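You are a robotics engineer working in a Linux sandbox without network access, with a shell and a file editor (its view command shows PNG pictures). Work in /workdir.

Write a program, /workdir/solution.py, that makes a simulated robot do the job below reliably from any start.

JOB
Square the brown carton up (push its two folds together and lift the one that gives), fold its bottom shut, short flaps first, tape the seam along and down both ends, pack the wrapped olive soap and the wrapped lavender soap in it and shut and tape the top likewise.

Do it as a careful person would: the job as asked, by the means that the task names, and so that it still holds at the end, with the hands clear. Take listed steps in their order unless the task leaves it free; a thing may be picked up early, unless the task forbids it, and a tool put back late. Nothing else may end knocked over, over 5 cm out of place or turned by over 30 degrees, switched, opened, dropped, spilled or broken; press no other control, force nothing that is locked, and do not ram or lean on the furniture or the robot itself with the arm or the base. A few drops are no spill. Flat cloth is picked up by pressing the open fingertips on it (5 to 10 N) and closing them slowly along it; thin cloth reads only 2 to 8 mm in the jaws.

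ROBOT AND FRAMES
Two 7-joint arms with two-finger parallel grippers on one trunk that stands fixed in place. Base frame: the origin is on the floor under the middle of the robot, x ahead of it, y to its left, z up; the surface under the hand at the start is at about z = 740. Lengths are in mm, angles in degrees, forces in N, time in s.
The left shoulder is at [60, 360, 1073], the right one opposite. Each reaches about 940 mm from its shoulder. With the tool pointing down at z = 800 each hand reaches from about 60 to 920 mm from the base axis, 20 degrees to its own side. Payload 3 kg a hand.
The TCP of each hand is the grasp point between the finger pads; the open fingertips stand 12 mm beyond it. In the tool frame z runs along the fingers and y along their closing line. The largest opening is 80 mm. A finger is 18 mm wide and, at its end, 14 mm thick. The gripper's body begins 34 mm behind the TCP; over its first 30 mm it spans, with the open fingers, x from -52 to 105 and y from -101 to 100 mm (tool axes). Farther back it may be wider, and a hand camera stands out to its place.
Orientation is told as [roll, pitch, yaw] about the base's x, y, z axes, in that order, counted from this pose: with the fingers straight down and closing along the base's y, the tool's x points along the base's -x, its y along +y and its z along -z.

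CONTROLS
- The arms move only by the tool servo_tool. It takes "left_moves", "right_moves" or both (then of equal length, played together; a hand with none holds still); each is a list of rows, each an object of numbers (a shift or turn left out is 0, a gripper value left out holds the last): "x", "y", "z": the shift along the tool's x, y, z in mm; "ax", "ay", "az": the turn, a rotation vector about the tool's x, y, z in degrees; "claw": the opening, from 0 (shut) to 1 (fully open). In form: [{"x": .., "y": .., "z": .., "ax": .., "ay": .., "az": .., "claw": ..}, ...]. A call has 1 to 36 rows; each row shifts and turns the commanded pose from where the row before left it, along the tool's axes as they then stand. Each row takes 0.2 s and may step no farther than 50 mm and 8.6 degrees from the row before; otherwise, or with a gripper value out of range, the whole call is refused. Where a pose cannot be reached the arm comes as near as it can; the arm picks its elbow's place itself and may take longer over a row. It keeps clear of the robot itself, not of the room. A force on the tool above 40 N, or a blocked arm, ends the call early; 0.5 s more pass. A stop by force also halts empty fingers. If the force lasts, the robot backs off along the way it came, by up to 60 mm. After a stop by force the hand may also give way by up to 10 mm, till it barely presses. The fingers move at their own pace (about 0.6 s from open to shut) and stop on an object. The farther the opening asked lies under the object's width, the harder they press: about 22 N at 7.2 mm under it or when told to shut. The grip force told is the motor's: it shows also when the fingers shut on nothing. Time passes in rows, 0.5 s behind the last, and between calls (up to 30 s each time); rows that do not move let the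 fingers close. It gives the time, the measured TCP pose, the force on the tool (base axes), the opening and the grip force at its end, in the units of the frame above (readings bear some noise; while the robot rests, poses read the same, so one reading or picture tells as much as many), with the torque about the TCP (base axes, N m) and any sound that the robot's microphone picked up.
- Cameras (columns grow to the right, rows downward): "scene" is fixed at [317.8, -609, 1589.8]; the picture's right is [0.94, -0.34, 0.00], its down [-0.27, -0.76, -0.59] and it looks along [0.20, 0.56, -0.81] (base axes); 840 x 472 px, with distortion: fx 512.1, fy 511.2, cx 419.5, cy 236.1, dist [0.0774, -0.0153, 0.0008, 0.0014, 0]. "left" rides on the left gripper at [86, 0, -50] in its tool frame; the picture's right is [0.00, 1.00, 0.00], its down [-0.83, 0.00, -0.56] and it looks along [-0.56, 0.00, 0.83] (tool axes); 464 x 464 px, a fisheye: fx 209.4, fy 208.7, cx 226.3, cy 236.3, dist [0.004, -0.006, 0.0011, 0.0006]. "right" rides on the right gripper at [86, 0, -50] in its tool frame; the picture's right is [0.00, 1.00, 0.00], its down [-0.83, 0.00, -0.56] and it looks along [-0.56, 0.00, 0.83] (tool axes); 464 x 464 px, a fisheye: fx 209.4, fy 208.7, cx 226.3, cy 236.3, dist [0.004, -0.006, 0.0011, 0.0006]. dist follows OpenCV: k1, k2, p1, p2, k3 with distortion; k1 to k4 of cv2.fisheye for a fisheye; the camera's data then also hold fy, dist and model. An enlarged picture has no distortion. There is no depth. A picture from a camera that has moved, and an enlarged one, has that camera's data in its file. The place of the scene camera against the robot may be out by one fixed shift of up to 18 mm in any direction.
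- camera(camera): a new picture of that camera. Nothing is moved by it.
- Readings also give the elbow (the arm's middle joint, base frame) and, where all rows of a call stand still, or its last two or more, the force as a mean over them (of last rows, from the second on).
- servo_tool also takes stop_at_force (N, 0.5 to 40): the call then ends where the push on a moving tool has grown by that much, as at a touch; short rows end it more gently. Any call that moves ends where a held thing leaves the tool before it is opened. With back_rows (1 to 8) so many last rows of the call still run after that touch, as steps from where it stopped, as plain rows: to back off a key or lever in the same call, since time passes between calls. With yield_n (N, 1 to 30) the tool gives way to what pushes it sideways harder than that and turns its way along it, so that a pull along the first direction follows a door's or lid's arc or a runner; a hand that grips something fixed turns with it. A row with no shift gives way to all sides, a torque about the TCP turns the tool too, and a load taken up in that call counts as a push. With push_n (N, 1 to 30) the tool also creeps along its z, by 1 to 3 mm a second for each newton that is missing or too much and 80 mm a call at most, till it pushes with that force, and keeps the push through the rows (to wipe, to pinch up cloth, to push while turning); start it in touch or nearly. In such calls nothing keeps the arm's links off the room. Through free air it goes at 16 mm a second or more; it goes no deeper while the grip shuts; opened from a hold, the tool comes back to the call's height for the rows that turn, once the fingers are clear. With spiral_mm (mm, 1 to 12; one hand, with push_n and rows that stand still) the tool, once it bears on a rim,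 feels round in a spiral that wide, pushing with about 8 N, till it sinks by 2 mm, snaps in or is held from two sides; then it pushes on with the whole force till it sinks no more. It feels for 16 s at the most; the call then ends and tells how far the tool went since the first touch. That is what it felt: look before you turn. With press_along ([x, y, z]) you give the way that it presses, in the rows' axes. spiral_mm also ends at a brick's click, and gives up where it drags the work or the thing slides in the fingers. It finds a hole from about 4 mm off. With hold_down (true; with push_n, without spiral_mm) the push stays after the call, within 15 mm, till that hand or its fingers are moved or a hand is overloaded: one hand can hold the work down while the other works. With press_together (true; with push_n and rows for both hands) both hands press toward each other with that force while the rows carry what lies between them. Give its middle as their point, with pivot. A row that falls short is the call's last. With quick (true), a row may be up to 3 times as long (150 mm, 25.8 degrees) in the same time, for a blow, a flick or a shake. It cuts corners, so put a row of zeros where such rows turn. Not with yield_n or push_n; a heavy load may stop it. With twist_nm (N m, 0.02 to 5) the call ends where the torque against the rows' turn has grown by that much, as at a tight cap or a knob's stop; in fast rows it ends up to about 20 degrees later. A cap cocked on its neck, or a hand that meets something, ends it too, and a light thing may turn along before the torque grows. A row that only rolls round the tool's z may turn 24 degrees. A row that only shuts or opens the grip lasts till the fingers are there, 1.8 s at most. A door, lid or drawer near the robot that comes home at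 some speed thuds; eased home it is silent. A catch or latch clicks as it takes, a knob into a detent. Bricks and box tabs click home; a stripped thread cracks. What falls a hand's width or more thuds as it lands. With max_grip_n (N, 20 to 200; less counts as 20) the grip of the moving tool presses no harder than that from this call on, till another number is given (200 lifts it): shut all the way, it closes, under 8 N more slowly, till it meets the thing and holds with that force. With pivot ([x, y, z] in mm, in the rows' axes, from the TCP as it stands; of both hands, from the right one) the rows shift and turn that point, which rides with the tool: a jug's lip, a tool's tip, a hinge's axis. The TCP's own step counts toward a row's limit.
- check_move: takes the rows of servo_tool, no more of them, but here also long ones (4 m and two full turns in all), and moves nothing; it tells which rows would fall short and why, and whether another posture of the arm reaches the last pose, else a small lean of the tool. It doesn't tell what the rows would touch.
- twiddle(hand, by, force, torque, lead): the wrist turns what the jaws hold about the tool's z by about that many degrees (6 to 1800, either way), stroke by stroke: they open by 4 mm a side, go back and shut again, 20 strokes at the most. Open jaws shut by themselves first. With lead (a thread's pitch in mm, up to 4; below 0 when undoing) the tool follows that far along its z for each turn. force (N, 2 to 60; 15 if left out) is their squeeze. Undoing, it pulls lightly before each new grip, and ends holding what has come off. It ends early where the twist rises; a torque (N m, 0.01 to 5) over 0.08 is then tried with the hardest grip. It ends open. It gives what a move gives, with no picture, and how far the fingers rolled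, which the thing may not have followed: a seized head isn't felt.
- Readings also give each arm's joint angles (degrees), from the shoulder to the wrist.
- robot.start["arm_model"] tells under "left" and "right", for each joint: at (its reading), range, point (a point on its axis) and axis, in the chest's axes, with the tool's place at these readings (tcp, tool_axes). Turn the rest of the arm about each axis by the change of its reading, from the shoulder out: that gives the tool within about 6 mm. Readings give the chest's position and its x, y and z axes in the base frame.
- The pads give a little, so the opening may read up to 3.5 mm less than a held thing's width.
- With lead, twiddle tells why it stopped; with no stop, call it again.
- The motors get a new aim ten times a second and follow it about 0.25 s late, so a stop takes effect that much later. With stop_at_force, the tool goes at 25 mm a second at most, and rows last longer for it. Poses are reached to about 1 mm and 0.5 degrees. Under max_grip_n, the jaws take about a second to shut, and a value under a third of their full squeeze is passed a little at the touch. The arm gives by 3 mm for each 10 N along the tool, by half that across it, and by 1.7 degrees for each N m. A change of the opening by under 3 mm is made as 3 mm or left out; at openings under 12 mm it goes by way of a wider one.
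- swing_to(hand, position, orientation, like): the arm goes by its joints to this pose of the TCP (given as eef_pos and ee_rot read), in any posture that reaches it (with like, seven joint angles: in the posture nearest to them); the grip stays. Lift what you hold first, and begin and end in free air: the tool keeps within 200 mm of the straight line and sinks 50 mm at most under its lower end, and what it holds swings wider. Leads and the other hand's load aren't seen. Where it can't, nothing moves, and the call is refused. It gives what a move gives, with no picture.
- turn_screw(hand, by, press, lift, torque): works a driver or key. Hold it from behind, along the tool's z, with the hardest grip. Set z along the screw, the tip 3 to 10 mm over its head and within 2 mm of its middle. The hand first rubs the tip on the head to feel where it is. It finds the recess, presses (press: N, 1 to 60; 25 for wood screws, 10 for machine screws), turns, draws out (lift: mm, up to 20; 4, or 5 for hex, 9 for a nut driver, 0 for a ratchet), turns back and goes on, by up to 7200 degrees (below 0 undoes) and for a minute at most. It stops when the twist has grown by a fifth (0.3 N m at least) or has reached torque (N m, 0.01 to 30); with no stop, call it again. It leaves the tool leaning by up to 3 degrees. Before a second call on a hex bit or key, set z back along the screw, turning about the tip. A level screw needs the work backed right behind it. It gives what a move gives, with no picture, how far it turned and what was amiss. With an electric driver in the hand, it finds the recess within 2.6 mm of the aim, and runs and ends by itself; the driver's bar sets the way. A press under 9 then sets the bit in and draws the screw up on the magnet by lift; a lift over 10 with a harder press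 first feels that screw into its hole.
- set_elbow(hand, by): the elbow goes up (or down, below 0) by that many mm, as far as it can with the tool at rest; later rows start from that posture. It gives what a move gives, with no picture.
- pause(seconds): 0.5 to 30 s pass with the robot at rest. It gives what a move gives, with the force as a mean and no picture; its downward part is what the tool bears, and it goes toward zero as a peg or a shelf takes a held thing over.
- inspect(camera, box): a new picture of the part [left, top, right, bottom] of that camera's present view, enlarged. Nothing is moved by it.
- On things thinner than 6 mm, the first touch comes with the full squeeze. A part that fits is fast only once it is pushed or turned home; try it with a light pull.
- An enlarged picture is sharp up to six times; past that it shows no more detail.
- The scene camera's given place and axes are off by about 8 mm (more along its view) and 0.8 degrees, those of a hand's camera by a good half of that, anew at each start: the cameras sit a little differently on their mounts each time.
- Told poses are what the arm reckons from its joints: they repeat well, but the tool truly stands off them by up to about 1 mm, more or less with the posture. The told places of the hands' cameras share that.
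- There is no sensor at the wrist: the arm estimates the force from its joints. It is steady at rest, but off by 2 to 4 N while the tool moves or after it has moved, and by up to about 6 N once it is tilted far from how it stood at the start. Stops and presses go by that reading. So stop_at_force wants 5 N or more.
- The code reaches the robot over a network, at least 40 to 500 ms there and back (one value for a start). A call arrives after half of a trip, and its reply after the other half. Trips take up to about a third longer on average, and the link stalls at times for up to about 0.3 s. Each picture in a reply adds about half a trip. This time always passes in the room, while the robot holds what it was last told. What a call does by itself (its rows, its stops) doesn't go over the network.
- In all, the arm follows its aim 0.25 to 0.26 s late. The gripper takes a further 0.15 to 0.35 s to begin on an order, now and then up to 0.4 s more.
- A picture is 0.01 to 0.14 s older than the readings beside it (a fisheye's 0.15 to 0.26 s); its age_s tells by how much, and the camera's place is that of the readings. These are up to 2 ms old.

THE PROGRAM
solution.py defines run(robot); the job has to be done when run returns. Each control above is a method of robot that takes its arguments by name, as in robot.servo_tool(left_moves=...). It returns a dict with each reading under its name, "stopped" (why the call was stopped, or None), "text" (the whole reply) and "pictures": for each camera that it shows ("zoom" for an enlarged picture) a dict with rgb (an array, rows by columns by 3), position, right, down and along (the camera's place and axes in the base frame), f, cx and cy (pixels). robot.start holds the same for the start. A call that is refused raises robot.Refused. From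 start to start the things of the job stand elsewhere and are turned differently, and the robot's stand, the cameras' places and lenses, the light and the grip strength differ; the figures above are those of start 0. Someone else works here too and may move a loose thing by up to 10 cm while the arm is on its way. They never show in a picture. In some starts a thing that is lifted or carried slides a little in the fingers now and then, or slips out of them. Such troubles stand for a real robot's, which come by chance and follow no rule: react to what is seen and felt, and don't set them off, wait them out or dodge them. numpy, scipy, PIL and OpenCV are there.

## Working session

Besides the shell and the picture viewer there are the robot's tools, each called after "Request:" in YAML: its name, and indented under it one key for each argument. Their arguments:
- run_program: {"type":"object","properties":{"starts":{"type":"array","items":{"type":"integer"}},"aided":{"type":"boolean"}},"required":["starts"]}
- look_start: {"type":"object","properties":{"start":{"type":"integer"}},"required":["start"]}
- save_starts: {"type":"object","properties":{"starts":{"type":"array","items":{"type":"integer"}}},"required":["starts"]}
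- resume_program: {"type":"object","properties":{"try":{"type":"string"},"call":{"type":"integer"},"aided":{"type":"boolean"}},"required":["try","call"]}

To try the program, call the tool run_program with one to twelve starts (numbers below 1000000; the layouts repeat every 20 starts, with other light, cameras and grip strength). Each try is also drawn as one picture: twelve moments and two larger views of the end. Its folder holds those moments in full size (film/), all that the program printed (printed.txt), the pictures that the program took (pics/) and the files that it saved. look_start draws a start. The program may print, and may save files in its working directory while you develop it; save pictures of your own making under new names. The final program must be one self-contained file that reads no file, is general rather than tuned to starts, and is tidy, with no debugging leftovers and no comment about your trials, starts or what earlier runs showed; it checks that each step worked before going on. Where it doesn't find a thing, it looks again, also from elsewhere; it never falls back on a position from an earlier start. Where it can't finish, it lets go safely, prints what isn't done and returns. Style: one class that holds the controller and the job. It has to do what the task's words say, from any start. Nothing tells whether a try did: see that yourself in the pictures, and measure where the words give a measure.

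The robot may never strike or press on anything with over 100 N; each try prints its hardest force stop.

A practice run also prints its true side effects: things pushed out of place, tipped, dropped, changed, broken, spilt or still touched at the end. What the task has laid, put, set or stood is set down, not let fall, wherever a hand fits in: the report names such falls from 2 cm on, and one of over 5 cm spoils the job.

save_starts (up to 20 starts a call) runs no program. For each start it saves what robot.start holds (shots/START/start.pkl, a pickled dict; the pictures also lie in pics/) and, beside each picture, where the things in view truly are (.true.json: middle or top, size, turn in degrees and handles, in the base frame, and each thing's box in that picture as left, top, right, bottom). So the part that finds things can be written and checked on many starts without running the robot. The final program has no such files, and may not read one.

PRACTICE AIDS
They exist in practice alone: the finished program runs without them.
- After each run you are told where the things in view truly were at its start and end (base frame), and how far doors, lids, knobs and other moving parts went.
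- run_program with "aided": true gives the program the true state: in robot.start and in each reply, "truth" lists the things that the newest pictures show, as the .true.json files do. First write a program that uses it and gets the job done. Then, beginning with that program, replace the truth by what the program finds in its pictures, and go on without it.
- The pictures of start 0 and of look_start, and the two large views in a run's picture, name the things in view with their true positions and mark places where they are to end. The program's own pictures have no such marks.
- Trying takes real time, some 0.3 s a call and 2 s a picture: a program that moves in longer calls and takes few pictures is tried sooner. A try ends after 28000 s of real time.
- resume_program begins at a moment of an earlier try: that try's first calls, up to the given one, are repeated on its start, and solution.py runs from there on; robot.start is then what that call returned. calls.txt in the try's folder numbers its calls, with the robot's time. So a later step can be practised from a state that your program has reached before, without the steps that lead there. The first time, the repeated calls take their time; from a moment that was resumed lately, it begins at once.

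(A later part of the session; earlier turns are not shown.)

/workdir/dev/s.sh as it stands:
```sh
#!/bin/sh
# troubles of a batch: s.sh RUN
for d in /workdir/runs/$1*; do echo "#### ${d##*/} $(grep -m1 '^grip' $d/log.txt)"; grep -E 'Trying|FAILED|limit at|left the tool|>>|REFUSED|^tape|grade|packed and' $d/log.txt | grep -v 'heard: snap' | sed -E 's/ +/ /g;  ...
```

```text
truly, at the end (base frame, mm): brown carton middle [553.0, 34.0, 792.0], turned 179.0 degrees; wrapped lavender soap middle [553.0, 113.0, 803.0], turned -91.0 degrees; brown carton front top flap middle [553.0, 64.0, 866.0], turned to 53.2 degrees (shut 90.0, open 0.0); brown carton left top flap middle [625.0, 109.0, 840.0], turned to 88.4 degrees (shut 90.0, open 0.0); brown carton right top flap middle [478.0, 113.0, 842.0], turned to 86.0 degrees (shut 90.0, open 0.0); brown carton back top flap middle [551.0, 222.0, 859.0], turned to -65.8 degrees (shut 90.0, open 0.0); brown carton back wall middle [551.0, 188.0, 792.0], turned to 91.8 degrees (shut 90.0, open 0.0); brown carton left wall middle [663.0, 109.0, 792.0], turned to 88.2 degrees (shut 90.0, open 0.0); brown carton right wall middle [440.0, 112.0, 792.0], turned to 88.2 degrees (shut 90.0, open 0.0); brown carton front bottom flap middle [553.0, 72.0, 742.0], turned to 90.0 degrees (shut 90.0, open 0.0); brown carton left bottom flap middle [625.0, 109.0, 745.0], turned to 89.7 degrees (shut 90.0, open 0.0); brown carton right bottom flap middle [478.0, 113.0, 745.0], turned to 89.7 degrees (shut 90.0, open 0.0); brown carton back bottom flap middle [550.0, 149.0, 742.0], turned to 90.0 degrees (shut 90.0, open 0.0); leaflet middle [898.0, -183.0, 873.0], turned -108.0 degrees
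truly, parts that move: brown carton back wall turns from 90 (shut) to 0 (open) degrees: 178 at the start, 45.1 to 178 on the way, 91.8 at the end; brown carton back top flap turns from 90 (shut) to 0 (open) degrees: 0 at the start, -121.8 to 1.2 on the way, -65.8 at the end; brown carton back bottom flap turns from 90 (shut) to 0 (open) degrees: 0 at the start, -83.5 to 90.3 on the way, 90 at the end; brown carton right bottom flap turns from 90 (shut) to 0 (open) degrees: -0 at the start, -0 to 169.1 on the way, 89.7 at the end; brown carton front top flap turns from 90 (shut) to 0 (open) degrees: 0 at the start, -81.8 to 90.3 on the way, 53.2 at the end; brown carton left wall turns from 90 (shut) to 0 (open) degrees: 2 at the start, 2 to 134.9 on the way, 88.2 at the end; brown carton left top flap turns from 90 (shut) to 0 (open) degrees: 0 at the start, 0 to 168 on the way, 88.4 at the end; brown carton front bottom flap turns from 90 (shut) to 0 (open) degrees: 0 at the start, -81.1 to 90.3 on the way, 90 at the end
FAILED the long flaps do not fold in

start 103: the program ran to its end; ended at 859 s after 414 calls; force stops 0; side effects: none; picture: runs/076_start103/film.png
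truly, at the start (base frame, mm): brown carton middle [635.0, -75.0, 742.0], turned -90.0 degrees; wrapped olive soap middle [596.0, 251.0, 760.0], turned 125.0 degrees; brown carton inside top [590.0, -75.0, 818.0], turned -90.0 degrees; wrapped lavender soap middle [749.0, 149.0, 760.0], turned -112.0 degrees; brown carton back wall middle [635.0, -225.0, 751.0], turned to 178.0 degrees (shut 90.0, open 0.0); brown carton right wall middle [635.0, -260.0, 744.0], turned to 2.0 degrees (shut 90.0, open 0.0); brown carton back bottom flap middle [546.0, -225.0, 751.0], turned to 0.0 degrees (shut 90.0, open 0.0); brown carton right bottom flap middle [550.0, -260.0, 744.0], turned to -0.0 degrees (shut 90.0, open 0.0); brown carton back top flap middle [724.0, -225.0, 751.0], turned to 0.0 degrees (shut 90.0, open 0.0); brown carton right top flap middle [720.0, -260.0, 744.0], turned to -0.0 degrees (shut 90.0, open 0.0); red tape gun middle [689.0, -486.0, 769.0], turned 10.0 degrees; brown carton front bottom flap middle [546.0, -75.0, 742.0], turned to 0.0 degrees (shut 90.0, open 0.0); brown carton left bottom flap middle [550.0, -40.0, 748.0], turned to 0.0 degrees (shut 90.0, open 0.0); brown carton left wall middle [635.0, -40.0, 748.0], turned to 2.0 degrees (shut 90.0, open 0.0); brown carton front top flap middle [724.0, -75.0, 742.0], turned to 0.0 degrees (shut 90.0, open 0.0); brown carton left top flap middle [720.0, -40.0, 748.0], turned to 0.0 degrees (shut 90.0, open 0.0)
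truly, at the end (base frame, mm): brown carton middle [582.0, 34.0, 792.0], turned -174.0 degrees; brown carton right top flap middle [498.0, 104.0, 839.0], turned to 90.0 degrees (shut 90.0, open 0.0); brown carton left top flap middle [644.0, 116.0, 839.0], turned to 90.0 degrees (shut 90.0, open 0.0); brown carton front top flap middle [578.0, 72.0, 843.0], turned to 90.3 degrees (shut 90.0, open 0.0); brown carton back top flap middle [564.0, 148.0, 843.0], turned to 90.3 degrees (shut 90.0, open 0.0); brown carton right wall middle [460.0, 98.0, 792.0], turned to 87.9 degrees (shut 90.0, open 0.0); brown carton left wall middle [682.0, 122.0, 792.0], turned to 87.9 degrees (shut 90.0, open 0.0); brown carton back wall middle [560.0, 186.0, 792.0], turned to 92.1 degrees (shut 90.0, open 0.0)
truly, parts that move: brown carton back wall turns from 90 (shut) to 0 (open) degrees: 178 at the start, 45.1 to 178 on the way, 92.1 at the end; brown carton right wall turns from 90 (shut) to 0 (open) degrees: 2 at the start, 2 to 134.9 on the way, 87.9 at the end; brown carton back bottom flap turns from 90 (shut) to 0 (open) degrees: 0 at the start, -81.3 to 90.3 on the way, 90 at the end; brown carton right bottom flap turns from 90 (shut) to 0 (open) degrees: -0 at the start, -0 to 169.2 on the way, 89.7 at the end; brown carton back top flap turns from 90 (shut) to 0 (open) degrees: 0 at the start, -83.2 to 90.3 on the way, 90.3 at the end; brown carton right top flap turns from 90 (shut) to 0 (open) degrees: -0 at the start, -0 to 166.8 on the way, 90 at the end; brown carton front bottom flap turns from 90 (shut) to 0 (open) degrees: 0 at the start, -82.7 to 90.3 on the way, 90 at the end; brown carton left bottom flap turns from 90 (shut) to 0 (open) degrees: 0 at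 the start, 0 to 164.1 on the way, 89.7 at the end

start 110: the program ran to its end; ended at 1007 s after 524 calls; force stops 12, the hardest at 50 N; side effects: none; picture: runs/076_start110/film.png
truly, at the start (base frame, mm): brown carton middle [629.0, -208.0, 742.0], turned -24.0 degrees; wrapped olive soap middle [597.0, 107.0, 760.0], turned -73.0 degrees; brown carton inside top [611.0, -249.0, 818.0], turned -24.0 degrees; wrapped lavender soap middle [708.0, 37.0, 760.0], turned -80.0 degrees; brown carton left bottom flap middle [563.0, -272.0, 748.0], turned to 0.0 degrees (shut 90.0, open 0.0); brown carton front bottom flap middle [593.0, -289.0, 742.0], turned to 0.0 degrees (shut 90.0, open 0.0); brown carton left wall middle [597.0, -194.0, 748.0], turned to 2.0 degrees (shut 90.0, open 0.0); brown carton back bottom flap middle [730.0, -350.0, 751.0], turned to 0.0 degrees (shut 90.0, open 0.0); brown carton back wall middle [766.0, -269.0, 751.0], turned to 178.0 degrees (shut 90.0, open 0.0); brown carton left top flap middle [631.0, -116.0, 748.0], turned to 0.0 degrees (shut 90.0, open 0.0); brown carton front top flap middle [665.0, -127.0, 742.0], turned to 0.0 degrees (shut 90.0, open 0.0); brown carton back top flap middle [802.0, -188.0, 751.0], turned to 0.0 degrees (shut 90.0, open 0.0); brown carton right top flap middle [833.0, -206.0, 744.0], turned to -0.0 degrees (shut 90.0, open 0.0); red tape gun middle [689.0, -636.0, 769.0], turned 10.0 degrees
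truly, at the end (base frame, mm): brown carton middle [577.0, 33.0, 792.0], turned -173.0 degrees; wrapped olive soap middle [564.0, 107.0, 763.0], turned -83.0 degrees; wrapped lavender soap middle [572.0, 98.0, 803.0], turned -89.0 degrees; brown carton left top flap middle [645.0, 118.0, 859.0], turned to 59.4 degrees (shut 90.0, open 0.0); brown carton right top flap middle [492.0, 101.0, 846.0], turned to 79.5 degrees (shut 90.0, open 0.0); brown carton back top flap middle [552.0, 209.0, 873.0], turned to -39.3 degrees (shut 90.0, open 0.0); brown carton front top flap middle [580.0, 9.0, 873.0], turned to -38.3 degrees (shut 90.0, open 0.0); brown carton left wall middle [677.0, 122.0, 792.0], turned to 88.7 degrees (shut 90.0, open 0.0); brown carton right wall middle [455.0, 95.0, 792.0], turned to 88.7 degrees (shut 90.0, open 0.0); brown carton back wall middle [555.0, 185.0, 792.0], turned to 91.3 degrees (shut 90.0, open 0.0); brown carton left bottom flap middle [639.0, 117.0, 745.0], turned to 89.7 degrees (shut 90.0, open 0.0); brown carton right bottom flap middle [493.0, 101.0, 745.0], turned to 89.7 degrees (shut 90.0, open 0.0); brown carton front bottom flap middle [572.0, 71.0, 742.0], turned to 90.0 degrees (shut 90.0, open 0.0); brown carton back bottom flap middle [560.0, 147.0, 742.0], turned to 90.0 degrees (shut 90.0, open 0.0)
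truly, parts that move: brown carton left bottom flap turns from 90 (shut) to 0 (open) degrees: 0 at the start, 0 to 163.7 on the way, 89.7 at the end; brown carton front bottom flap turns from 90 (shut) to 0 (open) degrees: 0 at the start, -82 to 90.3 on the way, 90 at the end; brown carton left wall turns from 90 (shut) to 0 (open) degrees: 2 at the start, 2 to 135 on the way, 88.7 at the end; brown carton back bottom flap turns from 90 (shut) to 0 (open) degrees: 0 at the start, -82.1 to 90.3 on the way, 90 at the end; brown carton back wall turns from 90 (shut) to 0 (open) degrees: 178 at the start, 45 to 178 on the way, 91.3 at the end; brown carton left top flap turns from 90 (shut) to 0 (open) degrees: 0 at the start, 0 to 100.4 on the way, 59.4 at the end; brown carton front top flap turns from 90 (shut) to 0 (open) degrees: 0 at the start, -82.2 to 3 on the way, -38.3 at the end; brown carton back top flap turns from 90 (shut) to 0 (open) degrees: 0 at the start, -85 to 6.4 on the way, -39.3 at the end
FAILED the hands do not get through

start 111: the program ran to its end; ended at 780 s after 358 calls; force stops 12, the hardest at 52 N; side effects: none; picture: runs/076_start111/film.png
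truly, at the start (base frame, mm): brown carton middle [703.0, -47.0, 742.0], turned -85.0 degrees; wrapped olive soap middle [525.0, 220.0, 760.0], turned 8.0 degrees; brown carton inside top [659.0, -51.0, 818.0], turned -85.0 degrees; wrapped lavender soap middle [729.0, 239.0, 760.0], turned 95.0 degrees; brown carton back bottom flap middle [627.0, -204.0, 751.0], turned to 0.0 degrees (shut 90.0, open 0.0); brown carton back wall middle [715.0, -197.0, 751.0], turned to 178.0 degrees (shut 90.0, open 0.0); brown carton back top flap middle [804.0, -190.0, 751.0], turned to 0.0 degrees (shut 90.0, open 0.0); brown carton front bottom flap middle [615.0, -54.0, 742.0], turned to 0.0 degrees (shut 90.0, open 0.0); brown carton left bottom flap middle [616.0, -19.0, 748.0], turned to 0.0 degrees (shut 90.0, open 0.0); brown carton left wall middle [700.0, -12.0, 748.0], turned to 2.0 degrees (shut 90.0, open 0.0); brown carton front top flap middle [792.0, -40.0, 742.0], turned to 0.0 degrees (shut 90.0, open 0.0); brown carton left top flap middle [785.0, -5.0, 748.0], turned to 0.0 degrees (shut 90.0, open 0.0); leaflet middle [960.0, -31.0, 873.0], turned -80.0 degrees; red tape gun middle [689.0, -486.0, 769.0], turned 10.0 degrees
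truly, at the end (base frame, mm): brown carton middle [602.0, 39.0, 792.0], turned -166.0 degrees; wrapped olive soap middle [582.0, 112.0, 763.0], turned -78.0 degrees; wrapped lavender soap middle [592.0, 105.0, 803.0], turned 95.0 degrees; brown carton left top flap middle [657.0, 131.0, 858.0], turned to 59.5 degrees (shut 90.0, open 0.0); brown carton right top flap middle [508.0, 97.0, 846.0], turned to 79.3 degrees (shut 90.0, open 0.0); brown carton back top flap middle [553.0, 210.0, 873.0], turned to -39.1 degrees (shut 90.0, open 0.0); brown carton front top flap middle [607.0, 16.0, 873.0], turned to -39.2 degrees (shut 90.0, open 0.0); brown carton left wall middle [689.0, 140.0, 792.0], turned to 87.5 degrees (shut 90.0, open 0.0); brown carton right wall middle [471.0, 87.0, 792.0], turned to 87.5 degrees (shut 90.0, open 0.0); brown carton back wall middle [559.0, 187.0, 792.0], turned to 92.5 degrees (shut 90.0, open 0.0); brown carton left bottom flap middle [652.0, 129.0, 745.0], turned to 89.7 degrees (shut 90.0, open 0.0); brown carton right bottom flap middle [508.0, 97.0, 745.0], turned to 89.7 degrees (shut 90.0, open 0.0); brown carton back bottom flap middle [568.0, 150.0, 742.0], turned to 90.0 degrees (shut 90.0, open 0.0); brown carton front bottom flap middle [592.0, 77.0, 742.0], turned to 90.0 degrees (shut 90.0, open 0.0); leaflet middle [960.0, -31.0, 873.0], turned -80.0 degrees
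truly, parts that move: brown carton back bottom flap turns from 90 (shut) to 0 (open) degrees: 0 at the start, -81.5 to 90.3 on the way, 90 at the end; brown carton back wall turns from 90 (shut) to 0 (open) degrees: 178 at the start, 45.2 to 178 on the way, 92.5 at the end; brown carton back top flap turns from 90 (shut) to 0 (open) degrees: 0 at the start, -81.7 to 1.6 on the way, -39.1 at the end; brown carton front bottom flap turns from 90 (shut) to 0 (open) degrees: 0 at the start, -81.6 to 90.3 on the way, 90 at the end; brown carton left bottom flap turns from 90 (shut) to 0 (open) degrees: 0 at the start, 0 to 164.4 on the way, 89.7 at the end; brown carton left wall turns from 90 (shut) to 0 (open) degrees: 2 at the start, 2 to 134.8 on the way, 87.5 at the end; brown carton front top flap turns from 90 (shut) to 0 (open) degrees: 0 at the start, -80.4 to 2 on the way, -39.2 at the end; brown carton left top flap turns from 90 (shut) to 0 (open) degrees: 0 at the start, -2.2 to 99.8 on the way, 59.5 at the end
FAILED the hands do not get through

start 112: the program ran to its end; ended at 1383 s after 648 calls; force stops 0; side effects: none; picture: runs/076_start112/film.png
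truly, at the start (base frame, mm): brown carton middle [481.0, -221.0, 742.0], turned -87.0 degrees; wrapped olive soap middle [437.0, -49.0, 760.0], turned -1.0 degrees; brown carton inside top [437.0, -223.0, 818.0], turned -87.0 degrees; wrapped lavender soap middle [634.0, 20.0, 760.0], turned 136.0 degrees; brown carton back bottom flap middle [402.0, -376.0, 751.0], turned to 0.0 degrees (shut 90.0, open 0.0); brown carton back wall middle [490.0, -370.0, 751.0], turned to 178.0 degrees (shut 90.0, open 0.0); brown carton right bottom flap middle [408.0, -410.0, 744.0], turned to -0.0 degrees (shut 90.0, open 0.0); brown carton front bottom flap middle [393.0, -226.0, 742.0], turned to 0.0 degrees (shut 90.0, open 0.0); brown carton right wall middle [493.0, -406.0, 744.0], turned to 2.0 degrees (shut 90.0, open 0.0); brown carton left bottom flap middle [395.0, -191.0, 748.0], turned to 0.0 degrees (shut 90.0, open 0.0); brown carton left wall middle [479.0, -186.0, 748.0], turned to 2.0 degrees (shut 90.0, open 0.0); brown carton back top flap middle [579.0, -365.0, 751.0], turned to 0.0 degrees (shut 90.0, open 0.0); brown carton right top flap middle [577.0, -400.0, 744.0], turned to -0.0 degrees (shut 90.0, open 0.0); brown carton front top flap middle [570.0, -215.0, 742.0], turned to 0.0 degrees (shut 90.0, open 0.0); brown carton left top flap middle [564.0, -180.0, 748.0], turned to 0.0 degrees (shut 90.0, open 0.0); red tape gun middle [589.0, -586.0, 769.0], turned 10.0 degrees
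truly, at the end (base frame, mm): brown carton middle [572.0, 34.0, 792.0], turned -175.0 degrees; brown carton right top flap middle [489.0, 105.0, 839.0], turned to 90.0 degrees (shut 90.0, open 0.0); brown carton left top flap middle [636.0, 116.0, 839.0], turned to 90.0 degrees (shut 90.0, open 0.0); brown carton front top flap middle [569.0, 72.0, 843.0], turned to 90.3 degrees (shut 90.0, open 0.0); brown carton back top flap middle [556.0, 149.0, 843.0], turned to 90.3 degrees (shut 90.0, open 0.0); brown carton right wall middle [451.0, 100.0, 792.0], turned to 87.9 degrees (shut 90.0, open 0.0); brown carton left wall middle [674.0, 121.0, 792.0], turned to 87.9 degrees (shut 90.0, open 0.0); brown carton back wall middle [553.0, 187.0, 792.0], turned to 92.1 degrees (shut 90.0, open 0.0)
truly, parts that move: brown carton back bottom flap turns from 90 (shut) to 0 (open) degrees: 0 at the start, -81.1 to 90.3 on the way, 90 at the end; brown carton back wall turns from 90 (shut) to 0 (open) degrees: 178 at the start, 45.2 to 178 on the way, 92.1 at the end; brown carton right bottom flap turns from 90 (shut) to 0 (open) degrees: -0 at the start, -0 to 169.5 on the way, 89.7 at the end; brown carton front bottom flap turns from 90 (shut) to 0 (open) degrees: 0 at the start, -78.6 to 90.3 on the way, 90 at the end; brown carton right wall turns from 90 (shut) to 0 (open) degrees: 2 at the start, 2 to 134.8 on the way, 87.9 at the end; brown carton left bottom flap turns from 90 (shut) to 0 (open) degrees: 0 at the start, 0 to 166.7 on the way, 89.7 at the end; brown carton left wall turns from 90 (shut) to 0 (open) degrees: 2 at the start, 2 to 134.8 on the way, 87.9 at the end; brown carton back top flap turns from 90 (shut) to 0 (open) degrees: 0 at the start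, -83.1 to 90.3 on the way, 90.3 at the end

start 113: the program ran to its end; ended at 785 s after 361 calls; force stops 0; side effects: none; picture: runs/076_start113/film.png
truly, at the start (base frame, mm): brown carton middle [653.0, -86.0, 742.0], turned -80.0 degrees; wrapped olive soap middle [493.0, 187.0, 760.0], turned -162.0 degrees; brown carton inside top [609.0, -93.0, 818.0], turned -80.0 degrees; wrapped lavender soap middle [734.0, 190.0, 760.0], turned 34.0 degrees; brown carton back bottom flap middle [591.0, -249.0, 751.0], turned to 0.0 degrees (shut 90.0, open 0.0); brown carton right bottom flap middle [601.0, -283.0, 744.0], turned to -0.0 degrees (shut 90.0, open 0.0); brown carton back wall middle [679.0, -233.0, 751.0], turned to 178.0 degrees (shut 90.0, open 0.0); brown carton right wall middle [685.0, -268.0, 744.0], turned to 2.0 degrees (shut 90.0, open 0.0); red tape gun middle [639.0, -486.0, 769.0], turned 10.0 degrees; brown carton back top flap middle [766.0, -218.0, 751.0], turned to 0.0 degrees (shut 90.0, open 0.0); brown carton right top flap middle [768.0, -253.0, 744.0], turned to -0.0 degrees (shut 90.0, open 0.0); brown carton front bottom flap middle [565.0, -101.0, 742.0], turned to 0.0 degrees (shut 90.0, open 0.0); brown carton left bottom flap middle [563.0, -66.0, 748.0], turned to 0.0 degrees (shut 90.0, open 0.0); brown carton left wall middle [647.0, -51.0, 748.0], turned to 2.0 degrees (shut 90.0, open 0.0); brown carton front top flap middle [740.0, -70.0, 742.0], turned to 0.0 degrees (shut 90.0, open 0.0); brown carton left top flap middle [730.0, -36.0, 748.0], turned to 0.0 degrees (shut 90.0, open 0.0)
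truly, at the end (base frame, mm): brown carton middle [568.0, 31.0, 792.0], turned -175.0 degrees; brown carton right top flap middle [486.0, 102.0, 839.0], turned to 90.0 degrees (shut 90.0, open 0.0); brown carton left top flap middle [633.0, 113.0, 839.0], turned to 90.0 degrees (shut 90.0, open 0.0); brown carton front top flap middle [565.0, 69.0, 843.0], turned to 90.3 degrees (shut 90.0, open 0.0); brown carton back top flap middle [554.0, 146.0, 843.0], turned to 90.3 degrees (shut 90.0, open 0.0); brown carton right wall middle [448.0, 98.0, 792.0], turned to 88.3 degrees (shut 90.0, open 0.0); brown carton left wall middle [671.0, 118.0, 792.0], turned to 88.3 degrees (shut 90.0, open 0.0); brown carton back wall middle [550.0, 184.0, 792.0], turned to 91.7 degrees (shut 90.0, open 0.0)
truly, parts that move: brown carton back bottom flap turns from 90 (shut) to 0 (open) degrees: 0 at the start, -83.1 to 90.3 on the way, 90 at the end; brown carton right bottom flap turns from 90 (shut) to 0 (open) degrees: -0 at the start, -0 to 169.6 on the way, 89.7 at the end; brown carton back wall turns from 90 (shut) to 0 (open) degrees: 178 at the start, 45.1 to 178 on the way, 91.7 at the end; brown carton right wall turns from 90 (shut) to 0 (open) degrees: 2 at the start, 2 to 134.9 on the way, 88.3 at the end; brown carton back top flap turns from 90 (shut) to 0 (open) degrees: 0 at the start, -84 to 90.3 on the way, 90.3 at the end; brown carton right top flap turns from 90 (shut) to 0 (open) degrees: -0 at the start, -0 to 164 on the way, 90 at the end; brown carton front bottom flap turns from 90 (shut) to 0 (open) degrees: 0 at the start, -82 to 90.3 on the way, 90 at the end; brown carton left bottom flap turns from 90 (shut) to 0 (open) degrees: 0 at the start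, 0 to 164.5 on the way, 89.7 at the end
```

```bash
cd /workdir; sh dev/s.sh 076 100 | grep -v "^tape\|packed and" | uniq -c | sed -E 's/^ +1 //' | cut -c1-105 | awk '/^####/{n=0} n++<9'; for s in 110 111; do echo "## $s"; grep -A200 "== 6" runs/076_start$s/log.txt | grep -E "inside|standing|set |STOP.*limit|stroked|creased" | sed -E 's/ +/ /g; s/\(the readings.*measured one//; s/stopped in//' | head -12 | cut -c1-120; done
```

```text
#### 076_start100 grip 28.1
      2 Trying again, as the gun has slid in the fingers.
 STOP 390 row 4 (left hand): the held thing left the tool
Trying again, as the fingers lose the soap.
#### 076_start101 grip 39.2
#### 076_start102 grip 40.2
 STOP 37 row 4 (left hand): the held thing left the tool
 >> 290 heard: thud
 STOP 290 stopped (left hand): the held thing left the tool
Trying again, as the soap does not get to the carton.
 STOP 327 row 4 (left hand): the held thing left the tool
Trying again, as the fingers lose the soap.
      5 Trying again, as the long flaps do not fold in.
FAILED the long flaps do not fold in ['fold_flaps', 'persist', 'attempt', 'fold_long_flaps', 'need']
#### 076_start103 grip 42.4
 STOP 193 row 29 (right hand): the held thing left the tool
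 gun grade 0.51
#### 076_start110 grip 33.1
 STOP 64 row 6 (left hand): the force on the tool passed its limit at 40 N 
      2 Trying again, as the gun has slid in the fingers.
Trying again, as the long flaps do not stay open.
 STOP 428 row 26 (left hand): the force on the tool passed its limit at 47 N 
 STOP 429 row 6 (left hand): the force on the tool passed its limit at 46 N 
Trying again, as the hands do not get through.
 STOP 440 row 26 (left hand): the force on the tool passed its limit at 47 N 
 STOP 441 row 6 (left hand): the force on the tool passed its limit at 50 N 
#### 076_start111 grip 21.2
 STOP 296 row 26 (left hand): the force on the tool passed its limit at 52 N 
 STOP 297 row 5 (left hand): the force on the tool passed its limit at 49 N 
Trying again, as the hands do not get through.
 STOP 308 row 26 (left hand): the force on the tool passed its limit at 50 N 
 STOP 309 row 5 (left hand): the force on the tool passed its limit at 46 N 
Trying again, as the hands do not get through.
 STOP 320 row 26 (left hand): the force on the tool passed its limit at 51 N 
 STOP 321 row 5 (left hand): the force on the tool passed its limit at 47 N 
#### 076_start112 grip 38.1
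Trying again, as the gun has slid in the fingers.
 STOP 208 row 20 (right hand): the held thing left the tool
Trying again, as the right hand does not get through.
 STOP 484 row 4 (left hand): the held thing left the tool
Trying again, as the fingers lose the soap.
Trying again, as the gun has slid in the fingers.
#### 076_start113 grip 32.0
#### 076_start114 grip 28.9
 STOP 86 row 15 (left hand): the force on the tool passed its limit at 40 N 
#### 076_start87 grip 42.0
 STOP 64 row 5 (left hand): the force on the tool passed its limit at 40 N 
 STOP 256 row 4 (left hand): the held thing left the tool
Trying again, as the left hand does not get through.
#### 076_start95 grip 39.9
#### 076_start99 grip 29.1
 STOP 54 row 2 (right hand): the force on the tool passed its limit at 40 N 
 STOP 184 row 23 (right hand): the held thing left the tool
## 110
[342] standing [569. 110.1 5.1 -41.3 43.5 0. -2.1] 0.87 
[351] standing [569. 110.5 4.9 -41. -1.9 0. -2.3] 0.89 
[363] standing [568.8 111.1 5. -42.9 -41.7 0. -2. ] 0.92 
[375|745s] set 744.5 51.8 FL [ 0. -0. -2.] FR [-0. -0. 1.]
inside [568.6 109.7 -85.4 40. ] None
[388] standing [569. 110.7 5. -43.1 -41.4 0. -2. ] 0.86 
[413|804s] set 783.6 51.8 FL [-0. 0. -0.] FR [ 1. -1. 0.]
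inside [570.1 112.3 -85.7 40. ] None
[426] standing [559.7 120.9 11.1 -42.6 -41.6 0. -2.1] 0.81 
 STOP 428  row 26 (left hand): the force on the tool passed its limit at 47 N  FL [-1. 1. 7.] FR [1. 1. 2.]
 STOP 429  row 6 (left hand): the force on the tool passed its limit at 46 N  FL [-0. 0. 7.] FR [3. 0. 0.]
[438] standing [556.8 120.2 10.8 -42.3 -41.3 90. -1.7] 0.83 
## 111
[231] standing [603.3 109. 4.7 -39.8 -39. 0. -2.1] 0.96 
[243|541s] set 744.4 51.8 FL [ 0. 1. -2.] FR [ 0. 2. -1.]
inside [603.4 107.4 -85.5 40. ] None
[256] standing [603.4 108.9 4.8 -39.9 -39.4 0. -2.1] 0.91 
[281|612s] set 783.7 52.0 FL [ 1. 1. -1.] FR [ 1. 1. -1.]
inside [605. 108.8 -85.6 40. ] None
[294] standing [592.1 116.8 13.8 -39. -38.2 0. -2.2] 0.87 
 STOP 296  row 26 (left hand): the force on the tool passed its limit at 52 N  FL [-3. 1. 6.] FR [-1. 1. 2.]
 STOP 297  row 5 (left hand): the force on the tool passed its limit at 49 N  FL [-1. 0. 5.] FR [0. 2. 3.]
[306] standing [588.6 115.5 13.7 -39. -38.2 90. -2.1] 0.86 
 STOP 308  row 26 (left hand): the force on the tool passed its limit at 50 N  FL [-2. -1. 5.] FR [0. 1. 2.]
 STOP 309  row 5 (left hand): the force on the tool passed its limit at 46 N  FL [-2. -0. 5.] FR [2. 2. 0.]
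```

```bash
cd /workdir && grep -A200 "== 6" runs/076_start102/log.txt | grep -v "^q \|^park" | sed -E 's/ +/ /g; s/\(the readings.*measured one//; s/stopped in//; s/the force on the tool changed.*as much as/touch/' | cut -c1-110 | head -44
```

```text
== 6 turning the carton over call 230
[233|456s] spread FL [-1. -4. 7.] FR [-2. 2. 6.]
[242] standing [564.7 111.6 6.2 -40.2 -39.7 0. -0.9] 0.96 
olive [667.2 361.8 -0. 40. ] None
 STOP 254  row 26 (left hand): touch FL [-1. 1. 0.] FR [-1. 1. -1.]
[254|492s] set 744.1 51.9 FL [-1. 1. 0.] FR [-1. 1. -1.]
inside [563.3 111.4 -84. 40. ] None
[267] standing [564.8 111.8 6.1 -40. -39.3 0. -1. ] 0.9 
lavender [773.3 242.3 0. 40. ] None
lavender [679.7 361.6 -0.2 40. ] None
 >> 290 heard: thud
 STOP 290 stopped (left hand): the held thing left the tool; the commanded pose is no FL [ 3. -0. -6.] FR [-2.
Trying again, as the soap does not get to the carton.
[300] standing [564.8 112. 6.3 -39.7 -39.9 0. -0.8] 0.9 
inside None None
inside [670.1 340.8 -2.7 40. ] None
lavender [668.1 325.5 -10.7 40. ] None
 STOP 317  row 4 (left hand): touch w FL [-1. -0. 0.] FR [-1. 1. -1.]
lavender [666.1 361.3 -0. 40. ] None
 STOP 327  row 4 (left hand): the held thing left the tool; the commanded p FL [-0. 0. -1.] FR [-2. 1. 1.]
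Trying again, as the fingers lose the soap.
[339] standing [552.5 89.7 -0.1 -65.2 -39.8 0. -1.1] 0.87 
inside [650.7 344.4 1.4 40. ] None
inside [662.7 364.3 -1.4 40. ] None
lavender [660.9 362.5 -0.4 40. ] None
 STOP 354  row 17 (left hand): touch FL [ 0. -0. -1.] FR [-0. 2. 0.]
[354|641s] set 784.0 51.9 FL [ 0. -0. -1.] FR [-0. 2. 0.]
inside [553.6 91.9 -90.2 40. ] None
[367] standing [552.8 90. 0. -65.6 -38.8 0. -1.2] 0.84 
== 7 packing the soaps call 367
[369|667s] stroked FL [-3. 2. 3.] FR [1. 2. 4.]
[370|669s] creased FL [-7. 1. -1.] FR [ 4. -0. -2.]
[379] standing [553.6 90.2 -0.1 -64.6 -40.3 90. -1. ] 0.83 
[381|693s] long FL [-1. 1. 2.] FR [-2. -7. 15.]
[390] standing [553.1 111.7 -1.2 -64. 39.1 90. -0.9] 0.89 
Trying again, as the long flaps do not fold in.
[399] standing [552.8 111.6 -1.4 -63.9 39.5 90. -1.1] 0.87 
[402|727s] long FL [-3. 5. 4.] FR [-3. -6. 8.]
[411] standing [553. 111.6 -1.3 -63.6 52.9 90. -1.1] 0.87 
Trying again, as the long flaps do not fold in.
[420] standing [553.3 111.5 -1.3 -64.3 52.5 90. -1.3] 0.87 
[423|762s] long FL [-2. 6. 3.] FR [-2. -3. 9.]
[432] standing [553.5 111.9 -1.1 -63.9 54.2 90. -1. ] 0.87 
Trying again, as the long flaps do not fold in.
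```

```bash
cd /workdir; ls; ls src dev; wc -l src/*.py; ls runs | tail -20
```

```text
dev
pics
runs
shots
solution.py
src
start0
tmp
dev:
b.py
d.sh
dbg.py
e1.py
ed.py
f.py
fk.py
g.sh
kin.py
kin2.py
lib.py
m.py
off.py
p.sh
s.sh
vt.py
z.py

src:
a_head.py
b_ctl.py
c_survey.py
d_square.py
e_shut.py
f_tape.py
g_pack.py
z_tail.py
  258 src/a_head.py
  341 src/b_ctl.py
  186 src/c_survey.py
  139 src/d_square.py
  194 src/e_shut.py
  296 src/f_tape.py
   63 src/g_pack.py
   56 src/z_tail.py
 1533 total
071_start96
071_start97
071_start98
071_start99
072_start94
073_start94
074_start94
075_start94
076_start100
076_start101
076_start102
076_start103
076_start110
076_start111
076_start112
076_start113
076_start114
076_start87
076_start95
076_start99
```

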